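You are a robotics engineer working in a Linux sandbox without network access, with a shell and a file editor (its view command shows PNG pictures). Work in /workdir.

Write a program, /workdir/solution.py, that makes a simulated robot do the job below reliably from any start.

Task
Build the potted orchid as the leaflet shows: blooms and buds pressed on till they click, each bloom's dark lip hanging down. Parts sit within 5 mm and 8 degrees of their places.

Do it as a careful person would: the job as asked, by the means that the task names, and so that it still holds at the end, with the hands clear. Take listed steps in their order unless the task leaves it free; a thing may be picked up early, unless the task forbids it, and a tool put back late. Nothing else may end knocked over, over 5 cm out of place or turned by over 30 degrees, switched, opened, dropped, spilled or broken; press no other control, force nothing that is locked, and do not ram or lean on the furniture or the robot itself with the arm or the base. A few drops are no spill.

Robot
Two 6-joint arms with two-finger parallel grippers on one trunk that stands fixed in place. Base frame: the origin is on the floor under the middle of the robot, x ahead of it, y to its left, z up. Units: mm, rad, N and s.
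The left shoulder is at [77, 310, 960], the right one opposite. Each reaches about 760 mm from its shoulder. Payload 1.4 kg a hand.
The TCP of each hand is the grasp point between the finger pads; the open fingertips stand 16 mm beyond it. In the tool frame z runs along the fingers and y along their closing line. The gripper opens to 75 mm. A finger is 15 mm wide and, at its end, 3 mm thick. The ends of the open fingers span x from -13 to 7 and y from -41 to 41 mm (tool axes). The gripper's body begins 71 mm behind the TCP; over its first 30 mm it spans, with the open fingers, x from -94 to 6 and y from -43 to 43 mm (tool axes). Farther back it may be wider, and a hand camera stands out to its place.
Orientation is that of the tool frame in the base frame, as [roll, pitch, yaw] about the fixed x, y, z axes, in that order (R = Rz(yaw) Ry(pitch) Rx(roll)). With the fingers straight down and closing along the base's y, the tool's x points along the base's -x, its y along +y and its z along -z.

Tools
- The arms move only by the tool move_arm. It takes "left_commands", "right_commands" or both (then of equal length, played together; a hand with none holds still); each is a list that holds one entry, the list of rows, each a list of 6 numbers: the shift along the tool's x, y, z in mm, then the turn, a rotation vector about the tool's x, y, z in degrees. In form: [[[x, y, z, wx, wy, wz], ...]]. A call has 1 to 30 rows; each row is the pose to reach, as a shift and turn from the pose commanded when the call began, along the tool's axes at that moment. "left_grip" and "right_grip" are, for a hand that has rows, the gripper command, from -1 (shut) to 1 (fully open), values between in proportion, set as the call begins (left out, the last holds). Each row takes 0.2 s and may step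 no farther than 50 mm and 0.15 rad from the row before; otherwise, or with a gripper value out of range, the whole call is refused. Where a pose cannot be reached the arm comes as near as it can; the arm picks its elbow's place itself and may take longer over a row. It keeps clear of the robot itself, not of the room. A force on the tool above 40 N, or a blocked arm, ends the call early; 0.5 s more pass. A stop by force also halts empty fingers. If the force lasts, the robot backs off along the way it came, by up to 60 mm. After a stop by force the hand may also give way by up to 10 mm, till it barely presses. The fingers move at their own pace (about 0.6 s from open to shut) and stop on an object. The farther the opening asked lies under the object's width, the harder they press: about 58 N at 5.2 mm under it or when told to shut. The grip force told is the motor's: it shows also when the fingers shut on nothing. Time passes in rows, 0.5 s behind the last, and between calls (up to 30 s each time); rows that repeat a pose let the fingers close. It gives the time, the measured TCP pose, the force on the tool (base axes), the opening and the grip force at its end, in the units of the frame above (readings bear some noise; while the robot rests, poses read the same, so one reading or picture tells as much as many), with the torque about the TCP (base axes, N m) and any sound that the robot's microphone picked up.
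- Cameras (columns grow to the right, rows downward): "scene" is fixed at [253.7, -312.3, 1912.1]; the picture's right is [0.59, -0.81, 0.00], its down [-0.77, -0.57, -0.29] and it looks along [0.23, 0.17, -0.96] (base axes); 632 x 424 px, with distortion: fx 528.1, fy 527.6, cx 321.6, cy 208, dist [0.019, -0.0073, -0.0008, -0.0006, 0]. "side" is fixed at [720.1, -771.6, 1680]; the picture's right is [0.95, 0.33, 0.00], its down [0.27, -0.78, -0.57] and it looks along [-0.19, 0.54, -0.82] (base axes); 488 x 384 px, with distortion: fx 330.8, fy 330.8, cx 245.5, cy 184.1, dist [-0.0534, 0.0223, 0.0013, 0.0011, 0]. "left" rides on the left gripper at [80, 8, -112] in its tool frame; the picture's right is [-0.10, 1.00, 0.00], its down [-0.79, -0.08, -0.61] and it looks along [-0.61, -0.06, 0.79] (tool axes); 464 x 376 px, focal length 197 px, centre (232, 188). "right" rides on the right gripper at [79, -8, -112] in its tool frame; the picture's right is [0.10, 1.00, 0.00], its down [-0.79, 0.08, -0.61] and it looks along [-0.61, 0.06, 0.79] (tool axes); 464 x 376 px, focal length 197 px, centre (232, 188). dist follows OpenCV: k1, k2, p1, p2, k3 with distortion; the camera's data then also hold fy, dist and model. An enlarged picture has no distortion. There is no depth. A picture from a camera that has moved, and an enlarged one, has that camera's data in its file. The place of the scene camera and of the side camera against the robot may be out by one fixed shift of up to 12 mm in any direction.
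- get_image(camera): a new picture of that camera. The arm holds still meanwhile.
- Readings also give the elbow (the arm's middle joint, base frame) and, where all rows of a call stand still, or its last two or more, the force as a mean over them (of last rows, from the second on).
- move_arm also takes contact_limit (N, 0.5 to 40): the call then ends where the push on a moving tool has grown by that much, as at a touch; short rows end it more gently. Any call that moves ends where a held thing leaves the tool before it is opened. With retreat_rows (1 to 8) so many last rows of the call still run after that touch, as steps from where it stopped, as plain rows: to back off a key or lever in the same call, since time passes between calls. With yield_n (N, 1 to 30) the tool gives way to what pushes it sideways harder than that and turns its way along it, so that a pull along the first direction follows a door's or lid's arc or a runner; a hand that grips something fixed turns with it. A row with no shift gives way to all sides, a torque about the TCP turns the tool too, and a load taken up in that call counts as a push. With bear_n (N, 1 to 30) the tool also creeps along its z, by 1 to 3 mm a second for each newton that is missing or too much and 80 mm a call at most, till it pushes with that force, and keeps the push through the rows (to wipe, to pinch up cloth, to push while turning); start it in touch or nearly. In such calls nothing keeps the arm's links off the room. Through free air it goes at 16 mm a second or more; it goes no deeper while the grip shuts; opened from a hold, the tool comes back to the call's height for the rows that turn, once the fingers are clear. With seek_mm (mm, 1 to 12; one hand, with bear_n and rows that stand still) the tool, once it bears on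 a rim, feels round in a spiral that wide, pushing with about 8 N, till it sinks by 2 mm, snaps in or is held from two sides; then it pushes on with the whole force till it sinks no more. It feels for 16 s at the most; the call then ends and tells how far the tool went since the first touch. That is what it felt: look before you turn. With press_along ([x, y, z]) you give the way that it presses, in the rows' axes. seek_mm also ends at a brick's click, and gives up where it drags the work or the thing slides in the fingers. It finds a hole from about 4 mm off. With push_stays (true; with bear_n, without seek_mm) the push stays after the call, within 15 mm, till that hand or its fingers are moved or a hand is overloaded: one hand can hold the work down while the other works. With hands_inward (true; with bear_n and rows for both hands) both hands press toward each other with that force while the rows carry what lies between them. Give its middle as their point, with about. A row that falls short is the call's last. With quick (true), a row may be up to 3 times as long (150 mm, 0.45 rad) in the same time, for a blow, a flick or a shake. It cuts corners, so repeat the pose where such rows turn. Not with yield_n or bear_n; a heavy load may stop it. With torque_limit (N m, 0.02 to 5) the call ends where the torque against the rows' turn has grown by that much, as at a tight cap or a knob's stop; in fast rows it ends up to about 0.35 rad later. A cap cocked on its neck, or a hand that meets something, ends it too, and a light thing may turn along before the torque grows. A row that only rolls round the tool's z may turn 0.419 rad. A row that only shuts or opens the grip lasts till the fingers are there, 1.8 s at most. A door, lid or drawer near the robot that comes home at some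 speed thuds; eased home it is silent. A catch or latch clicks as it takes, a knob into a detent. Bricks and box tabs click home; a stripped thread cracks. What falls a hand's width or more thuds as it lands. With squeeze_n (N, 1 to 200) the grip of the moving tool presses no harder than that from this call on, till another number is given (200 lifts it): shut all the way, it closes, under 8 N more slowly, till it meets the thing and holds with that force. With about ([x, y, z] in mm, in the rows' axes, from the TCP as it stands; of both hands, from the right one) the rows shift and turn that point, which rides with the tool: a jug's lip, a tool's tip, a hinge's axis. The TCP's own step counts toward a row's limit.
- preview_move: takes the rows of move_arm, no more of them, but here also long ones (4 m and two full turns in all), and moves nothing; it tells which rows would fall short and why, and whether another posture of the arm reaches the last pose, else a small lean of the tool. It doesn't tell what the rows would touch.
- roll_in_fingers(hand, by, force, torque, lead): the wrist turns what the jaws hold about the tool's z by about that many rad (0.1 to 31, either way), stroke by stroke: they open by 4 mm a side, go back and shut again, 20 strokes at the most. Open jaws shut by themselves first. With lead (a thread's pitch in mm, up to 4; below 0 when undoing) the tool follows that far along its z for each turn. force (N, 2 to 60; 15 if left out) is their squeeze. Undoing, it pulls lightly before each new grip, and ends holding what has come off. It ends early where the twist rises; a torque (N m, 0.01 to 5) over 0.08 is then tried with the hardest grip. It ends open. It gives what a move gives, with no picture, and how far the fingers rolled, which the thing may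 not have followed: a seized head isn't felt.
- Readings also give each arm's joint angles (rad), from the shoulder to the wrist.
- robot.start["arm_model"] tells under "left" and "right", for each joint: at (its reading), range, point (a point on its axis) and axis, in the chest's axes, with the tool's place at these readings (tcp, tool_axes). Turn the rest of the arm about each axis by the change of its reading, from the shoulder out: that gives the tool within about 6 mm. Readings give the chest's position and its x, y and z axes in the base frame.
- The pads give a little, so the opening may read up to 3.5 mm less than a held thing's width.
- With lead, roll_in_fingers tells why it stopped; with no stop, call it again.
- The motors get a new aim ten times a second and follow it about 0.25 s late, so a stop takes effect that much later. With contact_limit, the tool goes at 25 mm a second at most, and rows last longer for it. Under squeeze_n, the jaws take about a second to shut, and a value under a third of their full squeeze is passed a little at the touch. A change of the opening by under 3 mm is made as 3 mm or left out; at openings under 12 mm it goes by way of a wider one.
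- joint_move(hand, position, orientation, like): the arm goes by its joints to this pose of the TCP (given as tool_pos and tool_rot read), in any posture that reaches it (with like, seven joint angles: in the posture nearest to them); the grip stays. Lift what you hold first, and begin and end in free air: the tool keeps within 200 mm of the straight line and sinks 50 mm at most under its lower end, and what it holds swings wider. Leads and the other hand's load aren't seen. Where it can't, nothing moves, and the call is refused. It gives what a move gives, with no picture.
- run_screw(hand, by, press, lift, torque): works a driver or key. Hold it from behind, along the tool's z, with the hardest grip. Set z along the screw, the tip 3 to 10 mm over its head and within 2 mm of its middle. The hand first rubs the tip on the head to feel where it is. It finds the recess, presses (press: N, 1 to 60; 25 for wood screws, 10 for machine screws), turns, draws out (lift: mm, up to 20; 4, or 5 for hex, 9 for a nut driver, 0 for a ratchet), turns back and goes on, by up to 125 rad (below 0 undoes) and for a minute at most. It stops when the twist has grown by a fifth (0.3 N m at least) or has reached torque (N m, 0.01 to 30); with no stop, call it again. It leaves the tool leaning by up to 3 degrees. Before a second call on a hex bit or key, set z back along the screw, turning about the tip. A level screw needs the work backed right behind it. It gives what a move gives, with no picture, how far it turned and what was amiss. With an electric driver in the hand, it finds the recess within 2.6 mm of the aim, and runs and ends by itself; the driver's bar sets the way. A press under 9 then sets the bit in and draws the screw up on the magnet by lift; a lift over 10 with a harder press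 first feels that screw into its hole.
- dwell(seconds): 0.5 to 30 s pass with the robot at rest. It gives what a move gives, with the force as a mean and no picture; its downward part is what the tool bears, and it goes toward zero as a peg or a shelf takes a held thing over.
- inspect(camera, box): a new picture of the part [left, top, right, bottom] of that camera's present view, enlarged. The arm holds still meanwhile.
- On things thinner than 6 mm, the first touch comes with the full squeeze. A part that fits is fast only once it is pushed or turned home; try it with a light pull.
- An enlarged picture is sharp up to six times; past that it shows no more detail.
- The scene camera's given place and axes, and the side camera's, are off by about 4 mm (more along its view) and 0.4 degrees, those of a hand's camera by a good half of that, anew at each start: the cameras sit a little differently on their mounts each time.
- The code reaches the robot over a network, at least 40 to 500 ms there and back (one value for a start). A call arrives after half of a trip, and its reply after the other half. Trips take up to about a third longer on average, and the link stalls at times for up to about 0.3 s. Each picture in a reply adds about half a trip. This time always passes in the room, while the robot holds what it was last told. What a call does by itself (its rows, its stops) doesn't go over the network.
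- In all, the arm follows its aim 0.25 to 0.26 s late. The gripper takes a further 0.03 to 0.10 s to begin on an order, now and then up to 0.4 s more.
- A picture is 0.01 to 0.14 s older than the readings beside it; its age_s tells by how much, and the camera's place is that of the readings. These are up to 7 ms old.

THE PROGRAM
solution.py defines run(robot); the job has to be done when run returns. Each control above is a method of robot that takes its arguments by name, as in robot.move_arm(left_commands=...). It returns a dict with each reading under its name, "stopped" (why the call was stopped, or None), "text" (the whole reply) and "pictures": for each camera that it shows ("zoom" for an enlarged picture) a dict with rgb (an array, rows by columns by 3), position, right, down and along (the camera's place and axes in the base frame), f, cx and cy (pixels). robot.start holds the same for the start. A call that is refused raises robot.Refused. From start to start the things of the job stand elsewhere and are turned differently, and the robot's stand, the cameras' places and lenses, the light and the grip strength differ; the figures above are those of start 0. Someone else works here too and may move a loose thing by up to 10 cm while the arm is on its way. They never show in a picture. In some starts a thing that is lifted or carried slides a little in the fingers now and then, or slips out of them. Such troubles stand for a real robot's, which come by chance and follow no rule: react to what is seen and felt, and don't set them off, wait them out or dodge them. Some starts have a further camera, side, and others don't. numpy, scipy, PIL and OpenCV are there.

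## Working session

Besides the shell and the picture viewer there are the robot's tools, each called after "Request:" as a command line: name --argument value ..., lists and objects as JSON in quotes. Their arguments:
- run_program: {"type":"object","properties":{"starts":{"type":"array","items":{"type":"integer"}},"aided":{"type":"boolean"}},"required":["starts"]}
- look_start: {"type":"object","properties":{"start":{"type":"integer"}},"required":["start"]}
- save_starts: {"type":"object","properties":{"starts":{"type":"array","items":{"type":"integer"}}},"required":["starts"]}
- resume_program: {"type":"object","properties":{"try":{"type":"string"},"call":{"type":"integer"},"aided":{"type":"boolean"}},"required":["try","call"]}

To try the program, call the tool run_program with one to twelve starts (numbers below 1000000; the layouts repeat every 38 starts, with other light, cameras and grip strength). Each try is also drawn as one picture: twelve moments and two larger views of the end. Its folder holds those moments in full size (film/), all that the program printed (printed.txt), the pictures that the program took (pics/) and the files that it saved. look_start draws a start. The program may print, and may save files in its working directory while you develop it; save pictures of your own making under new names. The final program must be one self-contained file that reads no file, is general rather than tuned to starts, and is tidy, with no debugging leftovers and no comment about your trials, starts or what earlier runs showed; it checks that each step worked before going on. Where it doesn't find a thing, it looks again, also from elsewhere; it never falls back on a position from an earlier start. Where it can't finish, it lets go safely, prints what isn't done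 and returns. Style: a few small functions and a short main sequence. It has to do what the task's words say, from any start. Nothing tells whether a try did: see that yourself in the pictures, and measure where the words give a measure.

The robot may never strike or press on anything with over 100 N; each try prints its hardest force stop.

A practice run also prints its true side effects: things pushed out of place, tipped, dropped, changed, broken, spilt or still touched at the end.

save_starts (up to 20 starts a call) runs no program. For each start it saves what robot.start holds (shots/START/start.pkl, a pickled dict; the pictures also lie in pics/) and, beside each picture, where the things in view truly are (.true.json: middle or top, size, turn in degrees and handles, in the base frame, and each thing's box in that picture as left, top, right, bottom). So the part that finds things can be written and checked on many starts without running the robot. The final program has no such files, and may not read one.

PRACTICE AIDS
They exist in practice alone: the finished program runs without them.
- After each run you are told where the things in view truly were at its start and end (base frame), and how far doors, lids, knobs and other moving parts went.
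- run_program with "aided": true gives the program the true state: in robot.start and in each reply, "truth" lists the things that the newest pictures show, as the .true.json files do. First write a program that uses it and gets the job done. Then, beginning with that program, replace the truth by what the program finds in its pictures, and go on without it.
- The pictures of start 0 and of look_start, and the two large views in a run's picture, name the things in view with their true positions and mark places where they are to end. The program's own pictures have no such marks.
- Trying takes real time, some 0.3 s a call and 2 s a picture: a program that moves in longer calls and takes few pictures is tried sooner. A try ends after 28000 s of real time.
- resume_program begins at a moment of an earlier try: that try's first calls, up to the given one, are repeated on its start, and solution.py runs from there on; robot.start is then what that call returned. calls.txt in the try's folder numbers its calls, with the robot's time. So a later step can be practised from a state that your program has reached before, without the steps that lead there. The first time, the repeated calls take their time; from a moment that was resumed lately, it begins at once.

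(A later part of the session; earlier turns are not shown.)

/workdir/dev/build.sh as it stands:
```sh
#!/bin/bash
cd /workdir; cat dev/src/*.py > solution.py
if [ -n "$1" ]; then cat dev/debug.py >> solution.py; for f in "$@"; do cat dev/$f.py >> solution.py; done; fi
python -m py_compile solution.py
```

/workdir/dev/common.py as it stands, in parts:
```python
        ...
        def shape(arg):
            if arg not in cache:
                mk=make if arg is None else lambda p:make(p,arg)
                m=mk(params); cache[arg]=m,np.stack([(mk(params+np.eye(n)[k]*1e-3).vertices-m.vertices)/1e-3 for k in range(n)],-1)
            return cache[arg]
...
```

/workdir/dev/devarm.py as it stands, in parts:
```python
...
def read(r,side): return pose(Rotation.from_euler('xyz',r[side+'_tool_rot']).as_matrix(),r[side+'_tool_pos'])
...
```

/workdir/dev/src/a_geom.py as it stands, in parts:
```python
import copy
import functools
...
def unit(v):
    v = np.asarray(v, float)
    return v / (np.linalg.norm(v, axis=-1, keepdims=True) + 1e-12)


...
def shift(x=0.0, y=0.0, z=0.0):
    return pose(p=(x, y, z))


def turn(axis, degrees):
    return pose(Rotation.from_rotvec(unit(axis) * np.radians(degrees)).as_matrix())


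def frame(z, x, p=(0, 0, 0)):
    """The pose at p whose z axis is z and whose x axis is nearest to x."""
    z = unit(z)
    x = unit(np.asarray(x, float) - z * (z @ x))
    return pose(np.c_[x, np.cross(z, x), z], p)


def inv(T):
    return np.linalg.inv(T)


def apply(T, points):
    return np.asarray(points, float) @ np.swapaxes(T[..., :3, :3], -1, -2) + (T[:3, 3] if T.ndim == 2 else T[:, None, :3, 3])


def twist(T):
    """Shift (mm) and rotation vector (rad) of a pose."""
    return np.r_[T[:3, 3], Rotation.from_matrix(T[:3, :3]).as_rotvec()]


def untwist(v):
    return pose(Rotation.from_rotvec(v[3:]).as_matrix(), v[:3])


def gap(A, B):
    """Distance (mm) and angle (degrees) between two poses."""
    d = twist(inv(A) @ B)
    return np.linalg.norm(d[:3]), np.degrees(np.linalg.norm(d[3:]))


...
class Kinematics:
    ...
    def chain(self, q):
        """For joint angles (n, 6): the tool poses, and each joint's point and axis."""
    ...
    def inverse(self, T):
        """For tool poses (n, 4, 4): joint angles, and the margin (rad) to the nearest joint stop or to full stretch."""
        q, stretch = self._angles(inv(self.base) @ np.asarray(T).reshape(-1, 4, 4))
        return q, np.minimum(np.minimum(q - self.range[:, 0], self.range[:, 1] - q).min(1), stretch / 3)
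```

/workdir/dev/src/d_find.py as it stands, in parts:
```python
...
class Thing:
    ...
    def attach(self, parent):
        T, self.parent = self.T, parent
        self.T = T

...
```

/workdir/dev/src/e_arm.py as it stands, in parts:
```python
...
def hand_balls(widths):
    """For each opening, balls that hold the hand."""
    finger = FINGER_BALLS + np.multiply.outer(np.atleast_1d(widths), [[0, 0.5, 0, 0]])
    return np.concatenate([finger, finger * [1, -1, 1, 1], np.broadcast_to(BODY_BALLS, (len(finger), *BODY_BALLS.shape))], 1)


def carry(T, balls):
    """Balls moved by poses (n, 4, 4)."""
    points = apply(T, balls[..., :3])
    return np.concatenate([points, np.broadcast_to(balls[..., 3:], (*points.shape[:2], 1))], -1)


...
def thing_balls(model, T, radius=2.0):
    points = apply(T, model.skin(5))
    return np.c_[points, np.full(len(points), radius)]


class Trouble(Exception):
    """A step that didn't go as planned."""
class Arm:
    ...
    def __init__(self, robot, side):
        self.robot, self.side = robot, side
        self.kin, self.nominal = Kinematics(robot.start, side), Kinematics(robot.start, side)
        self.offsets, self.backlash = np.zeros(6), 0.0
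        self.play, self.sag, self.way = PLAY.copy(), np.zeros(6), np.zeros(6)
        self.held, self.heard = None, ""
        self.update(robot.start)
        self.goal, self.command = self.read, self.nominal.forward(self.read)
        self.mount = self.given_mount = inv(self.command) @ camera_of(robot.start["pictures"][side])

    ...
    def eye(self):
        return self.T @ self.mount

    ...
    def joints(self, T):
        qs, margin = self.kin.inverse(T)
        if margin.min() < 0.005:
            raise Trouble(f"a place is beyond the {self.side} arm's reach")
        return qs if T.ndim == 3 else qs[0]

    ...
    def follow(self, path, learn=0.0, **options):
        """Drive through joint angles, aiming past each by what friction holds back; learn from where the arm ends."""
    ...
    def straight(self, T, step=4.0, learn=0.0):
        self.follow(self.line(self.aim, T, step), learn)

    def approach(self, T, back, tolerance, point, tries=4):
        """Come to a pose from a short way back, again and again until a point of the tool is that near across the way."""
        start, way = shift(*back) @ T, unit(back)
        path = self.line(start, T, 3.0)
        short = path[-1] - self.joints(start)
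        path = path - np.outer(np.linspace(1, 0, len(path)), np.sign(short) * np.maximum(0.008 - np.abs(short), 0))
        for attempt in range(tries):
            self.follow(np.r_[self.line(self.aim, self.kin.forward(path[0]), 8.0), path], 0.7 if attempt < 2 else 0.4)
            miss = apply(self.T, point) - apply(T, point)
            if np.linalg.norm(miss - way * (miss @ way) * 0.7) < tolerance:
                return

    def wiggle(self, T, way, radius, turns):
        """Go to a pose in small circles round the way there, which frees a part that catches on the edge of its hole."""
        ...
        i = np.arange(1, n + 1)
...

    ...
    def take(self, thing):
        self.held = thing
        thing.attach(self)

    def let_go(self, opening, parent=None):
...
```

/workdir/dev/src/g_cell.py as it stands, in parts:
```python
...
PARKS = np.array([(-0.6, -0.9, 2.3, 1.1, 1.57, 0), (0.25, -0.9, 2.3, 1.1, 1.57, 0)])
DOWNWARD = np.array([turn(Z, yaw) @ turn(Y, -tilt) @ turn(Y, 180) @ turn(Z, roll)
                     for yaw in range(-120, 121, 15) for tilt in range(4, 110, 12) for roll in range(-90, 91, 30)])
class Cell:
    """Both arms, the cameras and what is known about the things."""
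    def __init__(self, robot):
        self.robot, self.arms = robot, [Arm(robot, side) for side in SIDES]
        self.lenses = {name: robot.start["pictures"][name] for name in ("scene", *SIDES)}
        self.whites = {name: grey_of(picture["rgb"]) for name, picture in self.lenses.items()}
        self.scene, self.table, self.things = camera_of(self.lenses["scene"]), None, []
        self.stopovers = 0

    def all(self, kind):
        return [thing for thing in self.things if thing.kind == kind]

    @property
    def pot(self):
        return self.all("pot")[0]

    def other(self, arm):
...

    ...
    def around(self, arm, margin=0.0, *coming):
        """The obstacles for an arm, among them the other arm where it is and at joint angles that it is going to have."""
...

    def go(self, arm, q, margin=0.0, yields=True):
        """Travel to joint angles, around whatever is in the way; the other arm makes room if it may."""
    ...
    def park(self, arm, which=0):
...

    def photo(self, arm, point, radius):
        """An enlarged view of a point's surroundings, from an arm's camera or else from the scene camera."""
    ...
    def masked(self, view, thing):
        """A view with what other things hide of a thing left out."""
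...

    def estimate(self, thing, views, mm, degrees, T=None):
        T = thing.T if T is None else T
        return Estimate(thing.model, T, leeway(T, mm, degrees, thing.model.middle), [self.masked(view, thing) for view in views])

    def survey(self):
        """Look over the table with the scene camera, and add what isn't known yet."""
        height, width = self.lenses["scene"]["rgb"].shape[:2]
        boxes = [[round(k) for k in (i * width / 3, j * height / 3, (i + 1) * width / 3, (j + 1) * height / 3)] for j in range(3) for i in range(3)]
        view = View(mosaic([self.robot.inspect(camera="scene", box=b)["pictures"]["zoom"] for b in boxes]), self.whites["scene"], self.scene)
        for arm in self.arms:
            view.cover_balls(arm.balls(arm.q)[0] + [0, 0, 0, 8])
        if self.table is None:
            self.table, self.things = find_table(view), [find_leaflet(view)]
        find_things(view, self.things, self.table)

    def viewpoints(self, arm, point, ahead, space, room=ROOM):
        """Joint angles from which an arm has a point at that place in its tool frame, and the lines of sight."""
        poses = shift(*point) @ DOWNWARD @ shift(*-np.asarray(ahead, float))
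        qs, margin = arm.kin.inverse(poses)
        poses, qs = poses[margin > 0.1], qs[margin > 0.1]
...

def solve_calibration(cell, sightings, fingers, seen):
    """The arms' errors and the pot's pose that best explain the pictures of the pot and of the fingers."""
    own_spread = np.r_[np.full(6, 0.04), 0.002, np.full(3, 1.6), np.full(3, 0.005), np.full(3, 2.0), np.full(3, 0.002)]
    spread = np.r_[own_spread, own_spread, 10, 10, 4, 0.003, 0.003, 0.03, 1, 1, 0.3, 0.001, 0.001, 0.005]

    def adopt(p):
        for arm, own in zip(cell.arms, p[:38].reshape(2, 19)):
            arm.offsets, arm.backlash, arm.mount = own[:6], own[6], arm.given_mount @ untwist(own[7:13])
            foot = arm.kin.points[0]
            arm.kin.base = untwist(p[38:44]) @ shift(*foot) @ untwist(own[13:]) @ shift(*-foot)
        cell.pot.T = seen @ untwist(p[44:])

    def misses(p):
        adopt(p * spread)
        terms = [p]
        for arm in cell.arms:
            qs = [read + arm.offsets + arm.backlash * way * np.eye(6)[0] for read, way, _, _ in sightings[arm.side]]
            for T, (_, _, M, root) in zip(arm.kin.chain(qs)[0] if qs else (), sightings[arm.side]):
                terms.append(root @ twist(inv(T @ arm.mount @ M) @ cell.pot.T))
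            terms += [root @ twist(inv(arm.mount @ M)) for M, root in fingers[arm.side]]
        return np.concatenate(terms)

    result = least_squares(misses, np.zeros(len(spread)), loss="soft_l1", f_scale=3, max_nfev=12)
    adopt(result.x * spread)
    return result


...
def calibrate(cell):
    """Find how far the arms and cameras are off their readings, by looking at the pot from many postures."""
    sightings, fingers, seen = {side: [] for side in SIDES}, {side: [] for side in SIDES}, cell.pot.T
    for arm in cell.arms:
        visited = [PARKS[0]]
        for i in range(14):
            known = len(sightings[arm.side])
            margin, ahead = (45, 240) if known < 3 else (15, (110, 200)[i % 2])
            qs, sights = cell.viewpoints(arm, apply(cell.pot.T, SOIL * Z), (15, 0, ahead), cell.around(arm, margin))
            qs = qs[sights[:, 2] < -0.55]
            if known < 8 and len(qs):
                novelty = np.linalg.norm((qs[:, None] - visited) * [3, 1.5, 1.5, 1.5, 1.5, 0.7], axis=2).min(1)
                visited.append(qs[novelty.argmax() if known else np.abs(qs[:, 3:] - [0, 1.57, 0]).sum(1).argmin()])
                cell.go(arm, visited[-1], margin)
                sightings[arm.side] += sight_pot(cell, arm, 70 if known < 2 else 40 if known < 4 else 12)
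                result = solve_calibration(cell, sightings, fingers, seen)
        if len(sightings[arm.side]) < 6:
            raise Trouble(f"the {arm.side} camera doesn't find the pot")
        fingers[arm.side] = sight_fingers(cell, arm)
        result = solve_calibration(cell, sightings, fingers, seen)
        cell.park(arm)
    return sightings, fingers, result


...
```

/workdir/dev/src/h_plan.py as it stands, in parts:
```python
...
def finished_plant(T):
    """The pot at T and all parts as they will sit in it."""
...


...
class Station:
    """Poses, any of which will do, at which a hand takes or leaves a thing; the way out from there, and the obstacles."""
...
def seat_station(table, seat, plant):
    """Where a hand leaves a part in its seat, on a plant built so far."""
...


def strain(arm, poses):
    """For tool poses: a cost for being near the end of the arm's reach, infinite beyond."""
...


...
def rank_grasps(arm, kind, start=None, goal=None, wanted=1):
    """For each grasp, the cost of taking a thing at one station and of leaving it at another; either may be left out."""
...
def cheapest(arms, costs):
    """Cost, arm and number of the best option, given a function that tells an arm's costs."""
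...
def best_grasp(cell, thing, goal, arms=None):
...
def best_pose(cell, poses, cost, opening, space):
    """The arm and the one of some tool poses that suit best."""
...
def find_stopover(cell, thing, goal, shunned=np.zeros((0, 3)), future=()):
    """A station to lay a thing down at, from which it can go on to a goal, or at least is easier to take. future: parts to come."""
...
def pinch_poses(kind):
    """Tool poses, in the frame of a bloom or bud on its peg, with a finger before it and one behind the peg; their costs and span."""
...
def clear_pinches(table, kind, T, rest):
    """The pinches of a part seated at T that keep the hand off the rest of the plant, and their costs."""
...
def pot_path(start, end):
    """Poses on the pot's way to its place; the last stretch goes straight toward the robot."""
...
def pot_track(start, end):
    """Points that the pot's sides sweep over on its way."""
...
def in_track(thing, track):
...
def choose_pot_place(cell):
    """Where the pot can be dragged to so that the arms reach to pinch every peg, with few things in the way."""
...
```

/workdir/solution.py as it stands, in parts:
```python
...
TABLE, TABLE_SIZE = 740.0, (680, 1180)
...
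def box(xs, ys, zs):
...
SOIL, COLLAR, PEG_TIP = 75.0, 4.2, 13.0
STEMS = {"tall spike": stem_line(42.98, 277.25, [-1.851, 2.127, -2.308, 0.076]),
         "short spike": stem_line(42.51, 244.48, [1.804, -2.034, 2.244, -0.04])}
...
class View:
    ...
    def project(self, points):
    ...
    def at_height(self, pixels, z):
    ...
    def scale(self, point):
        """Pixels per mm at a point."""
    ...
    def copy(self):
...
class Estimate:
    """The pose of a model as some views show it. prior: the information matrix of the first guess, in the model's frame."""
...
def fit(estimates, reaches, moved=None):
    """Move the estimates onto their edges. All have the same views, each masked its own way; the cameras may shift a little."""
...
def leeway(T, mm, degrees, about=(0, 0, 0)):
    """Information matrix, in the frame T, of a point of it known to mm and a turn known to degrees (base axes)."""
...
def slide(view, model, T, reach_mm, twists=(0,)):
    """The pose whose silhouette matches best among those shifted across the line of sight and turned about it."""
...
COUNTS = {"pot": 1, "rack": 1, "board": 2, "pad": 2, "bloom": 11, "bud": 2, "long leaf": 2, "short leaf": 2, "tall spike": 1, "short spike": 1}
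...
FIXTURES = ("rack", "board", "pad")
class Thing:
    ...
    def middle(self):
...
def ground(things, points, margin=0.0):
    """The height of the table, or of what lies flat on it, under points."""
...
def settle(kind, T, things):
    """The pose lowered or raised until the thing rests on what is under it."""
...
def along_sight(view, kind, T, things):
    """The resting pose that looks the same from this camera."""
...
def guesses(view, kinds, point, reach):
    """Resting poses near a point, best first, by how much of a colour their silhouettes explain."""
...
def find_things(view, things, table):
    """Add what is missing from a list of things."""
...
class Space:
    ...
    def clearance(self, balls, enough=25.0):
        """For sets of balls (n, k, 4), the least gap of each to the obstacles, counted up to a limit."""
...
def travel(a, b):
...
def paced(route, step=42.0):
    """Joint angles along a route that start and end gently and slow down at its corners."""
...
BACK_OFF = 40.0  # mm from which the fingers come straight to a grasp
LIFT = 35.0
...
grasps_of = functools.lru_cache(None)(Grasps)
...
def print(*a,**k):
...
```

```bash
cd /workdir; rm dev/src/i_hand.py; python - <<'EOF'
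p='dev/src/g_cell.py'; s=open(p).read()
s=s.replace('''        self.stopovers = 0

    def all(self, kind):
        return [thing for thing in self.things if thing.kind == kind]

    @property
    def pot(self):
        return self.all("pot")[0]
''','''        self.seated, self.done, self.stopovers = {}, set(), 0

    def all(self, kind):
        return [thing for thing in self.things if thing.kind == kind]

    def one(self, kind):
        if not self.all(kind):
            raise Trouble(f"the {kind} isn't in sight")
        return self.all(kind)[0]

    @property
    def pot(self):
        return self.one("pot")

    @property
    def plant(self):
        return [self.pot, *self.seated.values()]

    def forget(self, thing):
        """Give up a thing that isn't where it was, with all that sits on it."""
        for part in [t for t in self.things if t.parent is thing]:
            self.forget(part)
        self.things.remove(thing)
        self.seated = {seat: part for seat, part in self.seated.items() if part is not thing}
        self.done &= set(self.seated)
''')
old=s[s.index("    def estimate(self"):s.index("    def survey(self)")]
new='''    def estimate(self, thing, views, T=None):
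        """A first guess of a thing's pose; how far off it may be depends on what holds the thing."""
        T, doubt = thing.T if T is None else T, (3, 5, thing.model.middle)
        if thing.kind == "pot":
            doubt = 3, (0.5, 0.5, 2), SOIL * Z
        elif thing.loose:
            doubt = 6, 7, thing.model.middle
        elif thing.kind in STEMS and thing in self.seated.values():
            doubt = 2.5, (1, 1, 4), STEMS[thing.kind][0]
        return Estimate(thing.model, T, leeway(T, *doubt), [self.masked(view, thing) for view in views])

'''
s=s.replace(old,new)
s=s.replace('''        find_things(view, self.things, self.table)

''','''        find_things(view, self.things, self.table)
        for pot in self.all("pot"):
            if pot.T[0, 0] < 0:
                pot.T = pot.T @ turn(Z, 180)

''')
old=s[s.index("        result = solve_calibration(cell, sightings, fingers, seen)\n        cell.park(arm)"):]
new='''        solve_calibration(cell, sightings, fingers, seen)
        cell.park(arm)
    error = (cell.pot.T - seen)[:2, 3]
    cell.scene, cell.table = shift(*error) @ cell.scene, cell.table + error
    for thing in cell.things:
        if thing is not cell.pot:
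            thing.T = shift(*error) @ thing.T
'''
s=s.replace(old,new)
s=s.replace("                result = solve_calibration(cell, sightings, fingers, seen)","                solve_calibration(cell, sightings, fingers, seen)")
s=s.replace('''    result = least_squares(misses, np.zeros(len(spread)), loss="soft_l1", f_scale=3, max_nfev=12)
    adopt(result.x * spread)
    return result
''','''    adopt(least_squares(misses, np.zeros(len(spread)), loss="soft_l1", f_scale=3, max_nfev=12).x * spread)
''')
open(p,'w').write(s)

p='dev/src/e_arm.py'; s=open(p).read()
s=s.replace('''        self.held, self.heard = None, ""
''','''        self.held, self.source, self.heard = None, None, ""
''')
s=s.replace('''    def approach(self, T''','''    def enter(self, T, way):
        """Go straight to a pose, and press on if the tool falls short along the way there."""
        self.straight(T, 3.5)
        for _ in range(2):
            short = (T[:3, 3] - self.T[:3, 3]) @ way
            if short > 1.3:
                self.straight(shift(*way * min(short, 4)) @ self.aim)

    def back_off(self, mm):
        self.straight(self.aim @ shift(z=-mm), 7.0)

    def approach(self, T''')
s=s.replace('''        self.held = thing
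        thing.attach(self)
''','''        self.held, self.source = thing, thing.T
        thing.attach(self)
''')
open(p,'w').write(s)
EOF
cat > dev/src/i_look.py <<'EOF'


# ---------------------------------------------------------------- looking closely

SURE, SEEN = 0.7, 0.42  # shares of a thing's outline that a picture has to bear out
STAND_OFF = 70.0


def coarse(view, factor):
    small = copy.copy(view)
    size = (view.shape[1] // factor, view.shape[0] // factor)
    whole = np.s_[:size[1] * factor, :size[0] * factor]
    small.rgb = cv2.resize(view.rgb[whole], size, interpolation=cv2.INTER_AREA)
    small.depth = cv2.resize(view.depth[whole], size, interpolation=cv2.INTER_NEAREST)
    small.f, small.centre, small.shape = view.f / factor, (view.centre + 0.5) / factor - 0.5, size[::-1]
    small.maps, small.blur = {}, 0.5
    return small


def refine(estimates):
    """Fit from coarse to fine."""
    sharp = [e.views for e in estimates]
    for e in estimates:
        e.views = [coarse(view, int(np.clip(round(view.scale(apply(e.T, e.model.middle)) / 1.6), 1, 6))) for view in e.views]
    fit(estimates, (10, 7, 4))
    moved = [view.camera for view in estimates[0].views]
    for e, views in zip(estimates, sharp):
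        e.views = views
    return fit(estimates, (8, 5, 4, 3), moved)


def other_guesses(cell, view, thing):
    """Poses worth trying for a thing that isn't quite where it was expected."""
    if isinstance(thing.parent, Arm):
        pads = thing.parent.T @ shift(z=9)
        return [slide(view, thing.model, pads @ turn(Y, pivot) @ inv(pads) @ thing.T, 18) for pivot in (0, -15, 15, -32, 32)]
    T = slide(view, thing.model, thing.T, 25)
    if not thing.loose:
        return [T]
    slid = apply(T, thing.model.middle)
    resting = guesses(view, [thing.kind], thing.middle, 30)[:4] if thing.kind not in STEMS else []
    return ([shift(*view.at_height(view.project(slid), thing.middle[2]) - slid) @ T]
            + [along_sight(view, kind, U, cell.things) for _, kind, U in resting])


def locate(cell, things, views):
    """Set the poses of things, bases first, from some views; tell whether they show them all."""
    found = refine([cell.estimate(thing, views) for thing in things])
    if min(e.share for e in found) < SURE:
        starts = []
        for thing, first in zip(things, found):
            poses = other_guesses(cell, cell.masked(views[0], thing), thing) if first.share < SURE else []
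            others = [refine([cell.estimate(thing, views, T)])[0] for T in poses]
            starts.append(max([first] + others, key=lambda e: e.share + 0.08 * (e is first)))
        if starts != found:
            found = refine([cell.estimate(thing, views, e.T) for thing, e in zip(things, starts)])
    for thing, e in zip(things, found):
        if e.share > SEEN:
            thing.T = e.T
    return all(e.share > SEEN for e in found)


def look(cell, arms, things, point, radius):
    """Locate things near a point as the first arm has to reach them; a second camera tells how they lie to each other."""
    views = [cell.photo(arm, point, radius) for arm in arms]
    for view, doubt in zip(views, (0.2, 2)):
        view.doubt = view.doubt * doubt
    return locate(cell, things, views)


def examine(cell, arm, thing, P):
    """Locate a loose thing from aside and then from short of the tool pose P."""
    space, last = cell.space(), P @ shift(-8, 0, -STAND_OFF)
    focus = apply(P, 9 * Z) if thing.kind in STEMS else thing.middle
    qs, sights = cell.viewpoints(arm, focus, (15, 0, 110), space)
    if not len(qs):
        raise Trouble(f"the {arm.side} camera can't get near a {thing.kind}")
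    if space.room(arm, last[None], arm.width)[0] > 10:
        end, sight = arm.joints(last), unit(focus - (last @ arm.mount)[:3, 3])
    else:
        k = (travel(qs, arm.joints(P)) + 1000 * (sights[:, 2] > -0.6)).argmin()
        end, sight = qs[k], sights[k]
    cost = 0.3 * travel(qs, arm.q) + travel(qs, end) + 3000 * np.maximum(sights @ sight - 0.83, 0) + 2000 * np.maximum(sights[:, 2] + 0.6, 0)
    views = []
    for q in qs[cost.argmin()], end:
        cell.go(arm, q)
        views.insert(0, cell.photo(arm, focus, min(thing.model.radius + 18, 85)))
    if not locate(cell, [thing], views):
        cell.forget(thing)
        raise Trouble(f"a {thing.kind} isn't where it was")


def visible(eyes, points, balls):
    """The share of the points that each eye sees past the balls."""
    rays = eyes[:, None] - points
    offsets = balls[:, :3] - points[:, None]
    along = np.einsum("epk,pbk->epb", unit(rays), offsets)
    blocked = (along > 6) & (along < np.linalg.norm(rays, axis=2)[..., None]) & (np.sum(offsets ** 2, 2) - along ** 2 < (balls[:, 3] + 1) ** 2)
    return 1 - blocked.any(2).mean(1)


def watch(cell, arm, points, axis, slant):
    """Bring a camera to where it sees some points past the other hand, at about that cosine to an axis. Tell if it got there."""
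    worker, focus = cell.other(arm), points.mean(0)
    near = [t for t in cell.plant if np.linalg.norm(t.middle - focus) < t.model.radius + 80]
    balls = np.concatenate([worker.balls(worker.q)[0]] + [thing_balls(t.model, t.T, 2.5) for t in near])
    space, options = cell.around(arm), []
    for ahead in (90, 170, 280):
        qs, sights = cell.viewpoints(arm, focus, (15, 0, ahead), space, 20)
        alike = np.abs(sights @ unit(focus - worker.eye[:3, 3]))
        options += zip(ahead / 250 + 3 * (np.abs(sights @ axis) - slant) ** 2 + alike ** 4 + travel(qs, arm.q) / 1500, qs)
    options = sorted(options, key=lambda option: option[0])[:240]
    if not options:
        return False
    cost, qs = (np.array(v) for v in zip(*options))
    eyes = (arm.kin.chain(qs)[0] @ arm.mount)[:, :3, 3]
    cost += 4 - 4 * np.concatenate([visible(part, points, balls) for part in np.array_split(eyes, len(eyes) // 30 + 1)])
    for q in qs[np.argsort(cost)[:12:5]]:
        with contextlib.suppress(Trouble):
            cell.go(arm, q, yields=False)
            return True
    return False


def search(cell):
    """Fold the arms back and find anew what lies on the table. What isn't seen is taken to lie where it was."""
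    unseen = None
    for which in range(len(PARKS)):
        for arm in cell.arms:
            cell.park(arm, which)
        if unseen is None:
            unseen = [t for t in cell.things if t.loose or t.kind == "pot" and not cell.seated]
            cell.things = [t for t in cell.things if t not in unseen]
        cell.survey()
        if all(len(cell.all(kind)) == n for kind, n in COUNTS.items() if not unseen or kind not in FIXTURES):
            break
    for thing in unseen:
        alike = cell.all(thing.kind)
        if len(alike) < COUNTS[thing.kind] and all(np.linalg.norm(t.middle - thing.middle) > 30 for t in alike):
            cell.things.append(thing)


def sweep(cell, kind):
    """Look over the table with the hands' cameras, from the pot outward, until loose things of a kind turn up."""
    spots = box(cell.table[0, 0] + np.array([80, 250, 420]), np.linspace(cell.table[0, 1] + 90, cell.table[1, 1] - 90, 7), [TABLE])
    for spot in spots[np.argsort(np.linalg.norm(spots - cell.pot.middle, axis=1))]:
        arm = cell.arms[int(spot[1] < 0)]
        qs, sights = cell.viewpoints(arm, spot, (70, 0, 230), cell.space(), 30)
        if len(qs):
            cell.go(arm, qs[(sights[:, 2] + travel(qs, arm.q) / 5000).argmin()])
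            find_things(cell.photo(arm, spot, 130), cell.things, cell.table)
        found = [t for t in cell.all(kind) if t.loose]
        if found:
            return found
    raise Trouble(f"no {kind} is left on the table")
EOF
cat > dev/src/j_hand.py <<'EOF'


# ---------------------------------------------------------------- taking things and laying them down

GRIP_FORCES = {"bloom": 20, "bud": 25, "long leaf": 35, "short leaf": 35, "tall spike": 45, "short spike": 45}


def come_in(arm, P):
    """Bring the fingers from their back-off to the tool pose P."""
    arm.approach(P @ shift(z=-20), -12 * P[:3, 2], 1.3, 10 * Z, 3)
    arm.enter(P, P[:3, 2])


def grasp(cell, arm, thing, k):
    """Shut the fingers on a thing with one of its grasps."""
    grasps = grasps_of(thing.kind)
    P = thing.T @ grasps.T[k]
    arm.grip(grasps.opening[k])
    cell.go(arm, arm.joints(P @ shift(z=-BACK_OFF)))
    come_in(arm, P)
    arm.grip(0, GRIP_FORCES[thing.kind])
    if not -7 < arm.width - grasps.width[k] < 4:
        arm.grip(grasps.opening[k])
        arm.back_off(BACK_OFF)
        raise Trouble(f"the fingers missed a {thing.kind}")
    arm.take(thing)
    thing.local = shift(y=-apply(thing.local, apply(grasps.T[k], 9 * Z))[1]) @ thing.local


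def check_hold(cell, arm):
    """See how the thing lies in the hand, or that it is gone."""
    thing = arm.held
    if not look(cell, [arm], [thing], apply(arm.T, 12 * Z), min(thing.model.radius + 18, 70)):
        arm.let_go(arm.width + 15)
        cell.forget(thing)
        raise Trouble(f"a {thing.kind} isn't in the hand")


def pick_up(cell, thing, goal):
    """Lift a thing with a grasp that suits a goal. Return the arm, or None if a close look shows that there is no such grasp."""
    cost, arm, k = best_grasp(cell, thing, goal)
    if cost < np.inf:
        examine(cell, arm, thing, thing.T @ grasps_of(thing.kind).T[k])
        cost, arm, k = best_grasp(cell, thing, goal, [arm])
    if cost == np.inf:
        return None
    grasp(cell, arm, thing, k)
    arm.straight(shift(*LIFT) @ arm.aim, 5.0)
    check_hold(cell, arm)
    return arm


def release(cell, arm, base=None):
    """Open as far as there is room, and draw back."""
    openings = np.maximum(arm.width + np.array([20, 16, 11]), 14)
    room = cell.space().clearance(carry(np.tile(arm.T, (3, 1, 1)), hand_balls(openings)), 2, False)
    arm.let_go(openings[room.argmax()], base)
    arm.back_off(BACK_OFF)


def lay_down(cell, arm, T):
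    """Lay the held thing down at a pose, or as near above it as the hand can go."""
    cell.go(arm, arm.joints(shift(*LIFT) @ T @ inv(arm.held.local)))
    check_hold(cell, arm)
    P = T @ inv(arm.held.local)
    balls = carry(P[None], hand_balls(arm.width + 12))[0]
    sunk = (ground(cell.things, balls[:, :3]) + balls[:, 3] - balls[:, 2]).max()
    arm.enter(shift(z=max(sunk, 0) + 0.5) @ P, -Z)
    release(cell, arm)


def move_aside(cell, thing, goal, *limits):
    """Lay a thing down where it is easier to take on to a goal."""
    stopover = find_stopover(cell, thing, goal, *limits)
    arm = pick_up(cell, thing, stopover)
    if arm:
        lay_down(cell, arm, stopover.poses[0])


def fetch(cell, kind, goal):
    """Take a loose thing of a kind so that it can go to a goal, by way of stopovers if need be. Return the arm."""
    for _ in range(6):
        things = [t for t in cell.all(kind) if t.loose] or sweep(cell, kind)
        costs = [best_grasp(cell, t, goal)[0] + np.linalg.norm(t.middle - goal.poses[0, :3, 3]) / 600 for t in things]
        if min(costs) < np.inf:
            arm = pick_up(cell, things[np.argmin(costs)], goal)
            if arm:
                return arm
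        else:
            move_aside(cell, min(things, key=lambda t: best_grasp(cell, t, None)[0]), goal)
    raise Trouble(f"no grasp takes a {kind} to its place")


# ---------------------------------------------------------------- moving the pot

POT_GRIPS = [(shift(z=SOIL - 5) @ turn(Z, yaw) @ turn(Y, 180 - tilt) @ shift(-1, 0, -15), 53.5 if yaw % 180 else 65.5)
             for yaw in range(0, 360, 90) for tilt in range(-5, 46, 10)]  # fingertips in two opposite slots, and their opening


def clear_away(cell, place, track):
    """Move aside what lies in the pot's track, or without a track, what would be out of reach beside the plant."""
    plant = finished_plant(place)
    for thing in [t for t in cell.things if t.loose]:
        last = max(i for i, seat in enumerate(SEATS) if seat.kind == thing.kind)
        future = plant[:last + 1]
        for _ in range(3):
            later = Station(thing.T, LIFT, cell.space(without=[thing], more=future))
            if len(track):
                if not in_track(thing, track):
                    break
            elif cheapest(cell.arms, lambda arm: rank_grasps(arm, thing.kind, later))[0] < np.inf:
                break
            move_aside(cell, thing, seat_station(cell.table, SEATS[last], future), track, future)


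def choose_pot_grip(cell, path):
    """The arm, grip and opening that take the pot farthest along a path, and that part of the path."""
    space, options = cell.space(without=[cell.pot]), []
    for arm in cell.arms:
        for grip, opening in POT_GRIPS:
            poses = np.r_[[shift(z=30) @ cell.pot.T, cell.pot.T], path] @ grip
            margin = np.where(space.room(arm, poses, opening) > 8, arm.kin.inverse(poses)[1], 0)
            n = np.r_[margin > 0.08, False].argmin()
            options.append((n + margin[:n].min(initial=1), arm, grip, opening, path[:max(n - 2, 0)]))
    _, arm, grip, opening, stretch = max(options, key=lambda option: option[0])
    if not len(stretch):
        raise Trouble("no hand can move the pot")
    return arm, grip, opening, stretch


def sight_soil(cell, arms):
    if not look(cell, arms, [cell.pot], apply(cell.pot.T, SOIL * Z), 70):
        raise Trouble("the pot isn't where it was")


def drag_pot(cell, path):
    """Hook the fingertips into two slots, and slide the pot along a path as far as that grip allows."""
    pot = cell.pot
    arm, grip, opening, path = choose_pot_grip(cell, path)
    cell.park(cell.other(arm))
    arm.grip(opening)
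    cell.go(arm, arm.joints(shift(z=28) @ pot.T @ grip))
    for height in 14, 9:
        sight_soil(cell, [arm])
        arm.approach(shift(z=height) @ pot.T @ grip, 10 * Z, 0.8, 15 * Z, 3)
    try:
        arm.enter(pot.T @ grip, -Z)
        arm.grip(0, 40)
        if abs(arm.width - opening + 3.5) > 2.5:
            raise Trouble("the fingertips missed the pot's slots")
        held = inv(arm.T) @ pot.T
        arm.follow(arm.joints(shift(z=2) @ path @ inv(held)))
        for _ in range(5):
            pot.T = settle("pot", frame(Z, (arm.T @ held)[:3, 0], (arm.T @ held)[:3, 3]), [])
            sight_soil(cell, [arm])
            held, behind = inv(arm.T) @ pot.T, twist(inv(pot.T) @ path[-1]) * [1, 1, 0, 0, 0, 1]
            if np.hypot(*behind[:2]) < 3 and abs(behind[5]) < 0.025:
                break
            arm.straight(pot.T @ untwist(0.9 * behind) @ inv(pot.T) @ arm.aim, 3.0)
    finally:
        arm.straight(arm.T)
        arm.grip(opening)
        arm.straight(shift(z=35) @ arm.aim, 5.0)
    sight_soil(cell, [arm])


def place_pot(cell):
    """Bring the pot to where both hands can work on the whole plant."""
    place = choose_pot_place(cell)
    clear_away(cell, place, pot_track(cell.pot.T, place))
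    for _ in range(5):
        if np.less(gap(cell.pot.T, place), (7, 3)).all():
            return
        drag_pot(cell, pot_path(cell.pot.T, place))
    raise Trouble("the pot doesn't get to its place")


# ---------------------------------------------------------------- putting parts in

def mouth(seat, base):
    """The frame at which a part first meets its seat; z is the way out."""
    return base.T @ shift(*seat.T[:3, 3] + seat.depth * Z)


def watch_seat(cell, arm, seat):
    M = mouth(seat, cell.one(seat.base))
    heights, slant = ([4, 22], 0.6) if seat.base == "pot" else ([-6, 7], 0.1)
    return watch(cell, arm, apply(M, box([-4, 4], [-4, 4], heights)), M[:3, 2], slant)


def sight_seat(cell, arms, seat, thing):
    """Locate a part and what takes it; tell whether both are seen."""
    base = cell.one(seat.base)
    point = (mouth(seat, base)[:3, 3] + (thing.T[:3, 3] if seat.base == "pot" else thing.middle)) / 2
    return look(cell, arms, [base, thing], point + (12 * Z if seat.base == "pot" else 0), 75 if seat.base == "pot" else 48)


def choose_variant(cell, arm, seat):
    """The way round in which the held part goes into its seat most easily."""
    base, space = cell.one(seat.base), cell.space()
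    poses = [base.T @ shift(z=height) @ seat.variants @ inv(arm.held.local) for height in (seat.slack, seat.depth + HOVER)]
    room = np.minimum(*[space.room(arm, T, arm.width + 11, enough=8) for T in poses])
    merit = room - 2 * np.minimum(strain(arm, poses[0]), 2) - travel(arm.kin.inverse(poses[1])[0], arm.q) / 400
    if room[merit.argmax()] < -3:
        raise Trouble(f"the {seat.kind} lies badly in the hand")
    return seat.variants[merit.argmax()]


def work_in(cell, arms, seat, variant):
    """Work the held part into its seat by short pushes, looking after each."""
    arm, base = arms[0], cell.one(seat.base)
    last, stuck = np.inf, 0
    for _ in range(16):
        if not sight_seat(cell, arms, seat, arm.held):
            raise Trouble(f"the {seat.kind} or the {seat.base} isn't seen at the seat")
        across, along, degrees = seat.offset(arm.held, base)
        stuck, last, inside_by = stuck + 1 if along > last - 0.7 else 0, along, seat.depth - along
        if along < seat.slack and across < 3 and degrees < 4.5 + stuck or inside_by > 12 and stuck > 1:
            return
        way, seated = base.T[:3, 2], base.T @ variant @ inv(arm.held.local)
        lined_up = across < 3 if inside_by > 3 else across < 1.3 and degrees < 4 and inside_by > -6
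        if lined_up and stuck < 3:
            step = 15 if inside_by > 4 and seat.base == "pot" else 4.5 + 1.5 * stuck - min(inside_by, 0)
            arm.wiggle(shift(*way * max(along - step, seat.slack / 2 - 3 - 2 * stuck)) @ seated, way, 1.2 + 0.3 * stuck, 2)
        else:
            arm.approach(shift(*way * (seat.depth + 2)) @ seated, 10 * way, 0.7, arm.held.local[:3, 3], 3)
            last, stuck = np.inf, 0
    raise Trouble(f"the {seat.kind} doesn't go in")


def put_in(cell, arm, seat, engaged=False):
    """Take the held part to its seat, unless it is engaged there already; work it in while the other camera watches, and let go."""
    thing, base, helper = arm.held, cell.one(seat.base), cell.other(arm)
    variant = choose_variant(cell, arm, seat)
    if not engaged:
        cell.go(arm, arm.joints(base.T @ shift(z=seat.depth + HOVER) @ variant @ inv(thing.local)))
    arms = [arm, helper] if watch_seat(cell, helper, seat) else [arm]
    try:
        work_in(cell, arms, seat, variant)
    except Trouble:
        arm.straight(shift(*base.T[:3, 2] * max(seat.depth + HOVER - seat.offset(thing, base)[1], 0)) @ arm.aim)
        raise
    release(cell, arm, base)
    cell.seated[seat] = thing
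    return arms


def check_seat(cell, arms, seat):
    """How far a part is out of its seat (across, along, degrees), seen from where the cameras are or else from elsewhere."""
    thing = cell.seated[seat]
    for arm in None, *cell.arms:
        if arm is None or watch_seat(cell, arm, seat):
            if sight_seat(cell, [arm] if arm else arms, seat, thing):
                offset = seat.offset(thing, thing.parent)
                if offset[0] < 5 and offset[1] < seat.depth:
                    return offset
    cell.forget(thing)
    raise Trouble(f"the {seat.kind} isn't in its seat")


def regrip(cell, seat):
    """Take hold of a part that sits askew or short, and work it in again."""
    thing = cell.seated[seat]
    cost, arm, k = best_grasp(cell, thing, None)
    if cost == np.inf:
        raise Trouble(f"no hand gets at the {seat.kind} in its seat")
    source = arm.source
    grasp(cell, arm, thing, k)
    arm.source = source
    del cell.seated[seat]
    return put_in(cell, arm, seat, engaged=True)


def press_down(cell, seat, effort):
    """Push a leaf home with the shut fingertips on the top of its tang."""
    thing = cell.seated[seat]
    poses = shift(*apply(thing.T, (2, 0, 44))) @ DOWNWARD @ shift(-1, 0, -16)
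    arm, P = best_pose(cell, poses, np.where(poses[:, 2, 2] < -0.75, 4 + 4 * poses[:, 2, 2], np.inf), 0, cell.space())
    arm.grip(0, 20)
    cell.go(arm, arm.joints(P @ shift(z=-BACK_OFF)))
    come_in(arm, P)
    arm.straight(shift(z=-seat.offset(thing, thing.parent)[1] - 16 - 15 * effort) @ P, 3.0)
    arm.straight(P, 6.0)
    arm.back_off(BACK_OFF)
    arm.grip(50)
    thing.local = seat.T
    return [arm]


def pinch(cell, seat, effort):
    """Squeeze a bloom or bud onto its peg, harder and harder till it clicks. Return the arm, and whether the click was heard."""
    thing = cell.seated[seat]
    spike, opening = thing.parent, pinch_poses(seat.kind)[2] + PINCH_ROOM
    poses, cost = clear_pinches(cell.table, seat.kind, spike.T @ seat.T, [t for t in cell.plant if t is not thing])
    arm, P = best_pose(cell, poses, cost + effort * np.random.default_rng(effort).random(len(cost)), opening, cell.space())
    on_spike = inv(spike.T) @ P
    arm.grip(opening)
    cell.go(arm, arm.joints(P @ shift(z=-BACK_OFF)))
    sight_seat(cell, [arm], seat, thing)
    come_in(arm, spike.T @ on_spike)
    arm.heard = ""
    for force in 34, 45, 58:
        if "snap" not in arm.heard:
            arm.grip(0, force)
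    clicked = "snap" in arm.heard
    arm.grip(opening)
    arm.back_off(BACK_OFF)
    if clicked:
        thing.local = shift(z=-seat.offset(thing, spike)[1]) @ thing.local
    return [arm], clicked
EOF
cat > dev/src/k_main.py <<'EOF'


# ---------------------------------------------------------------- the job

def prepare(cell):
    for arm in cell.arms:
        arm.follow(paced([arm.q, PARKS[0]]), 0.2)
    search(cell)


def build_step(cell, seat):
    """Put a part into its seat, and see to it till it is home and straight."""
    arms, clicked = cell.arms[:1], False
    if seat not in cell.seated:
        arms = put_in(cell, fetch(cell, seat.kind, seat_station(cell.table, seat, cell.plant)), seat)
    for effort in range(5):
        _, along, degrees = check_seat(cell, arms, seat)
        if degrees > 7.5 or along > 3.5 and seat.kind in STEMS:
            arms = regrip(cell, seat)
        elif seat.base != "pot" and not clicked and (effort < 2 or along > 1.2):
            arms, clicked = pinch(cell, seat, effort)
        elif "leaf" in seat.kind and along > 2.5:
            arms = press_down(cell, seat, effort)
        else:
            cell.done.add(seat)
            return
    raise Trouble(f"the {seat.kind} doesn't sit right")


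def recover(cell):
    """After a step has gone wrong: put back what a hand still holds, and see where things are now."""
    for arm in cell.arms:
        if arm.held:
            with contextlib.suppress(Trouble):
                check_hold(cell, arm)
                lay_down(cell, arm, arm.source)
    search(cell)


def attempt(cell, step, *details, tries=4):
    """Do a step, starting it afresh if it goes wrong. Tell whether it was done."""
    for i in range(tries):
        try:
            if i or any(arm.held for arm in cell.arms):
                recover(cell)
            step(cell, *details)
            return True
        except (Trouble, cell.robot.Refused) as trouble:
            print(f"{step.__name__}: {trouble}")
    return False


def make_room(cell):
    clear_away(cell, cell.pot.T, np.zeros((0, 3)))


def withdraw(cell):
    for arm in cell.arms:
        cell.park(arm)


def run(robot):
    cell = Cell(robot)
    prepare(cell)
    if attempt(cell, calibrate):
        attempt(cell, place_pot)
        attempt(cell, make_room, tries=2)
        for seat in SEATS:
            if any(part.kind == seat.base for part in cell.plant):
                attempt(cell, build_step, seat)
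    attempt(cell, withdraw)
    undone = [f"{seat.kind} on the {seat.base}" for seat in SEATS if seat not in cell.done]
    print("Not done: " + ", ".join(undone) if undone else "The orchid is built.")
EOF
sed -i 's/^import copy$/import contextlib\nimport copy/' dev/src/a_geom.py; dev/build.sh; wc solution.py
```

```text
  2156  13830 105914 solution.py
```

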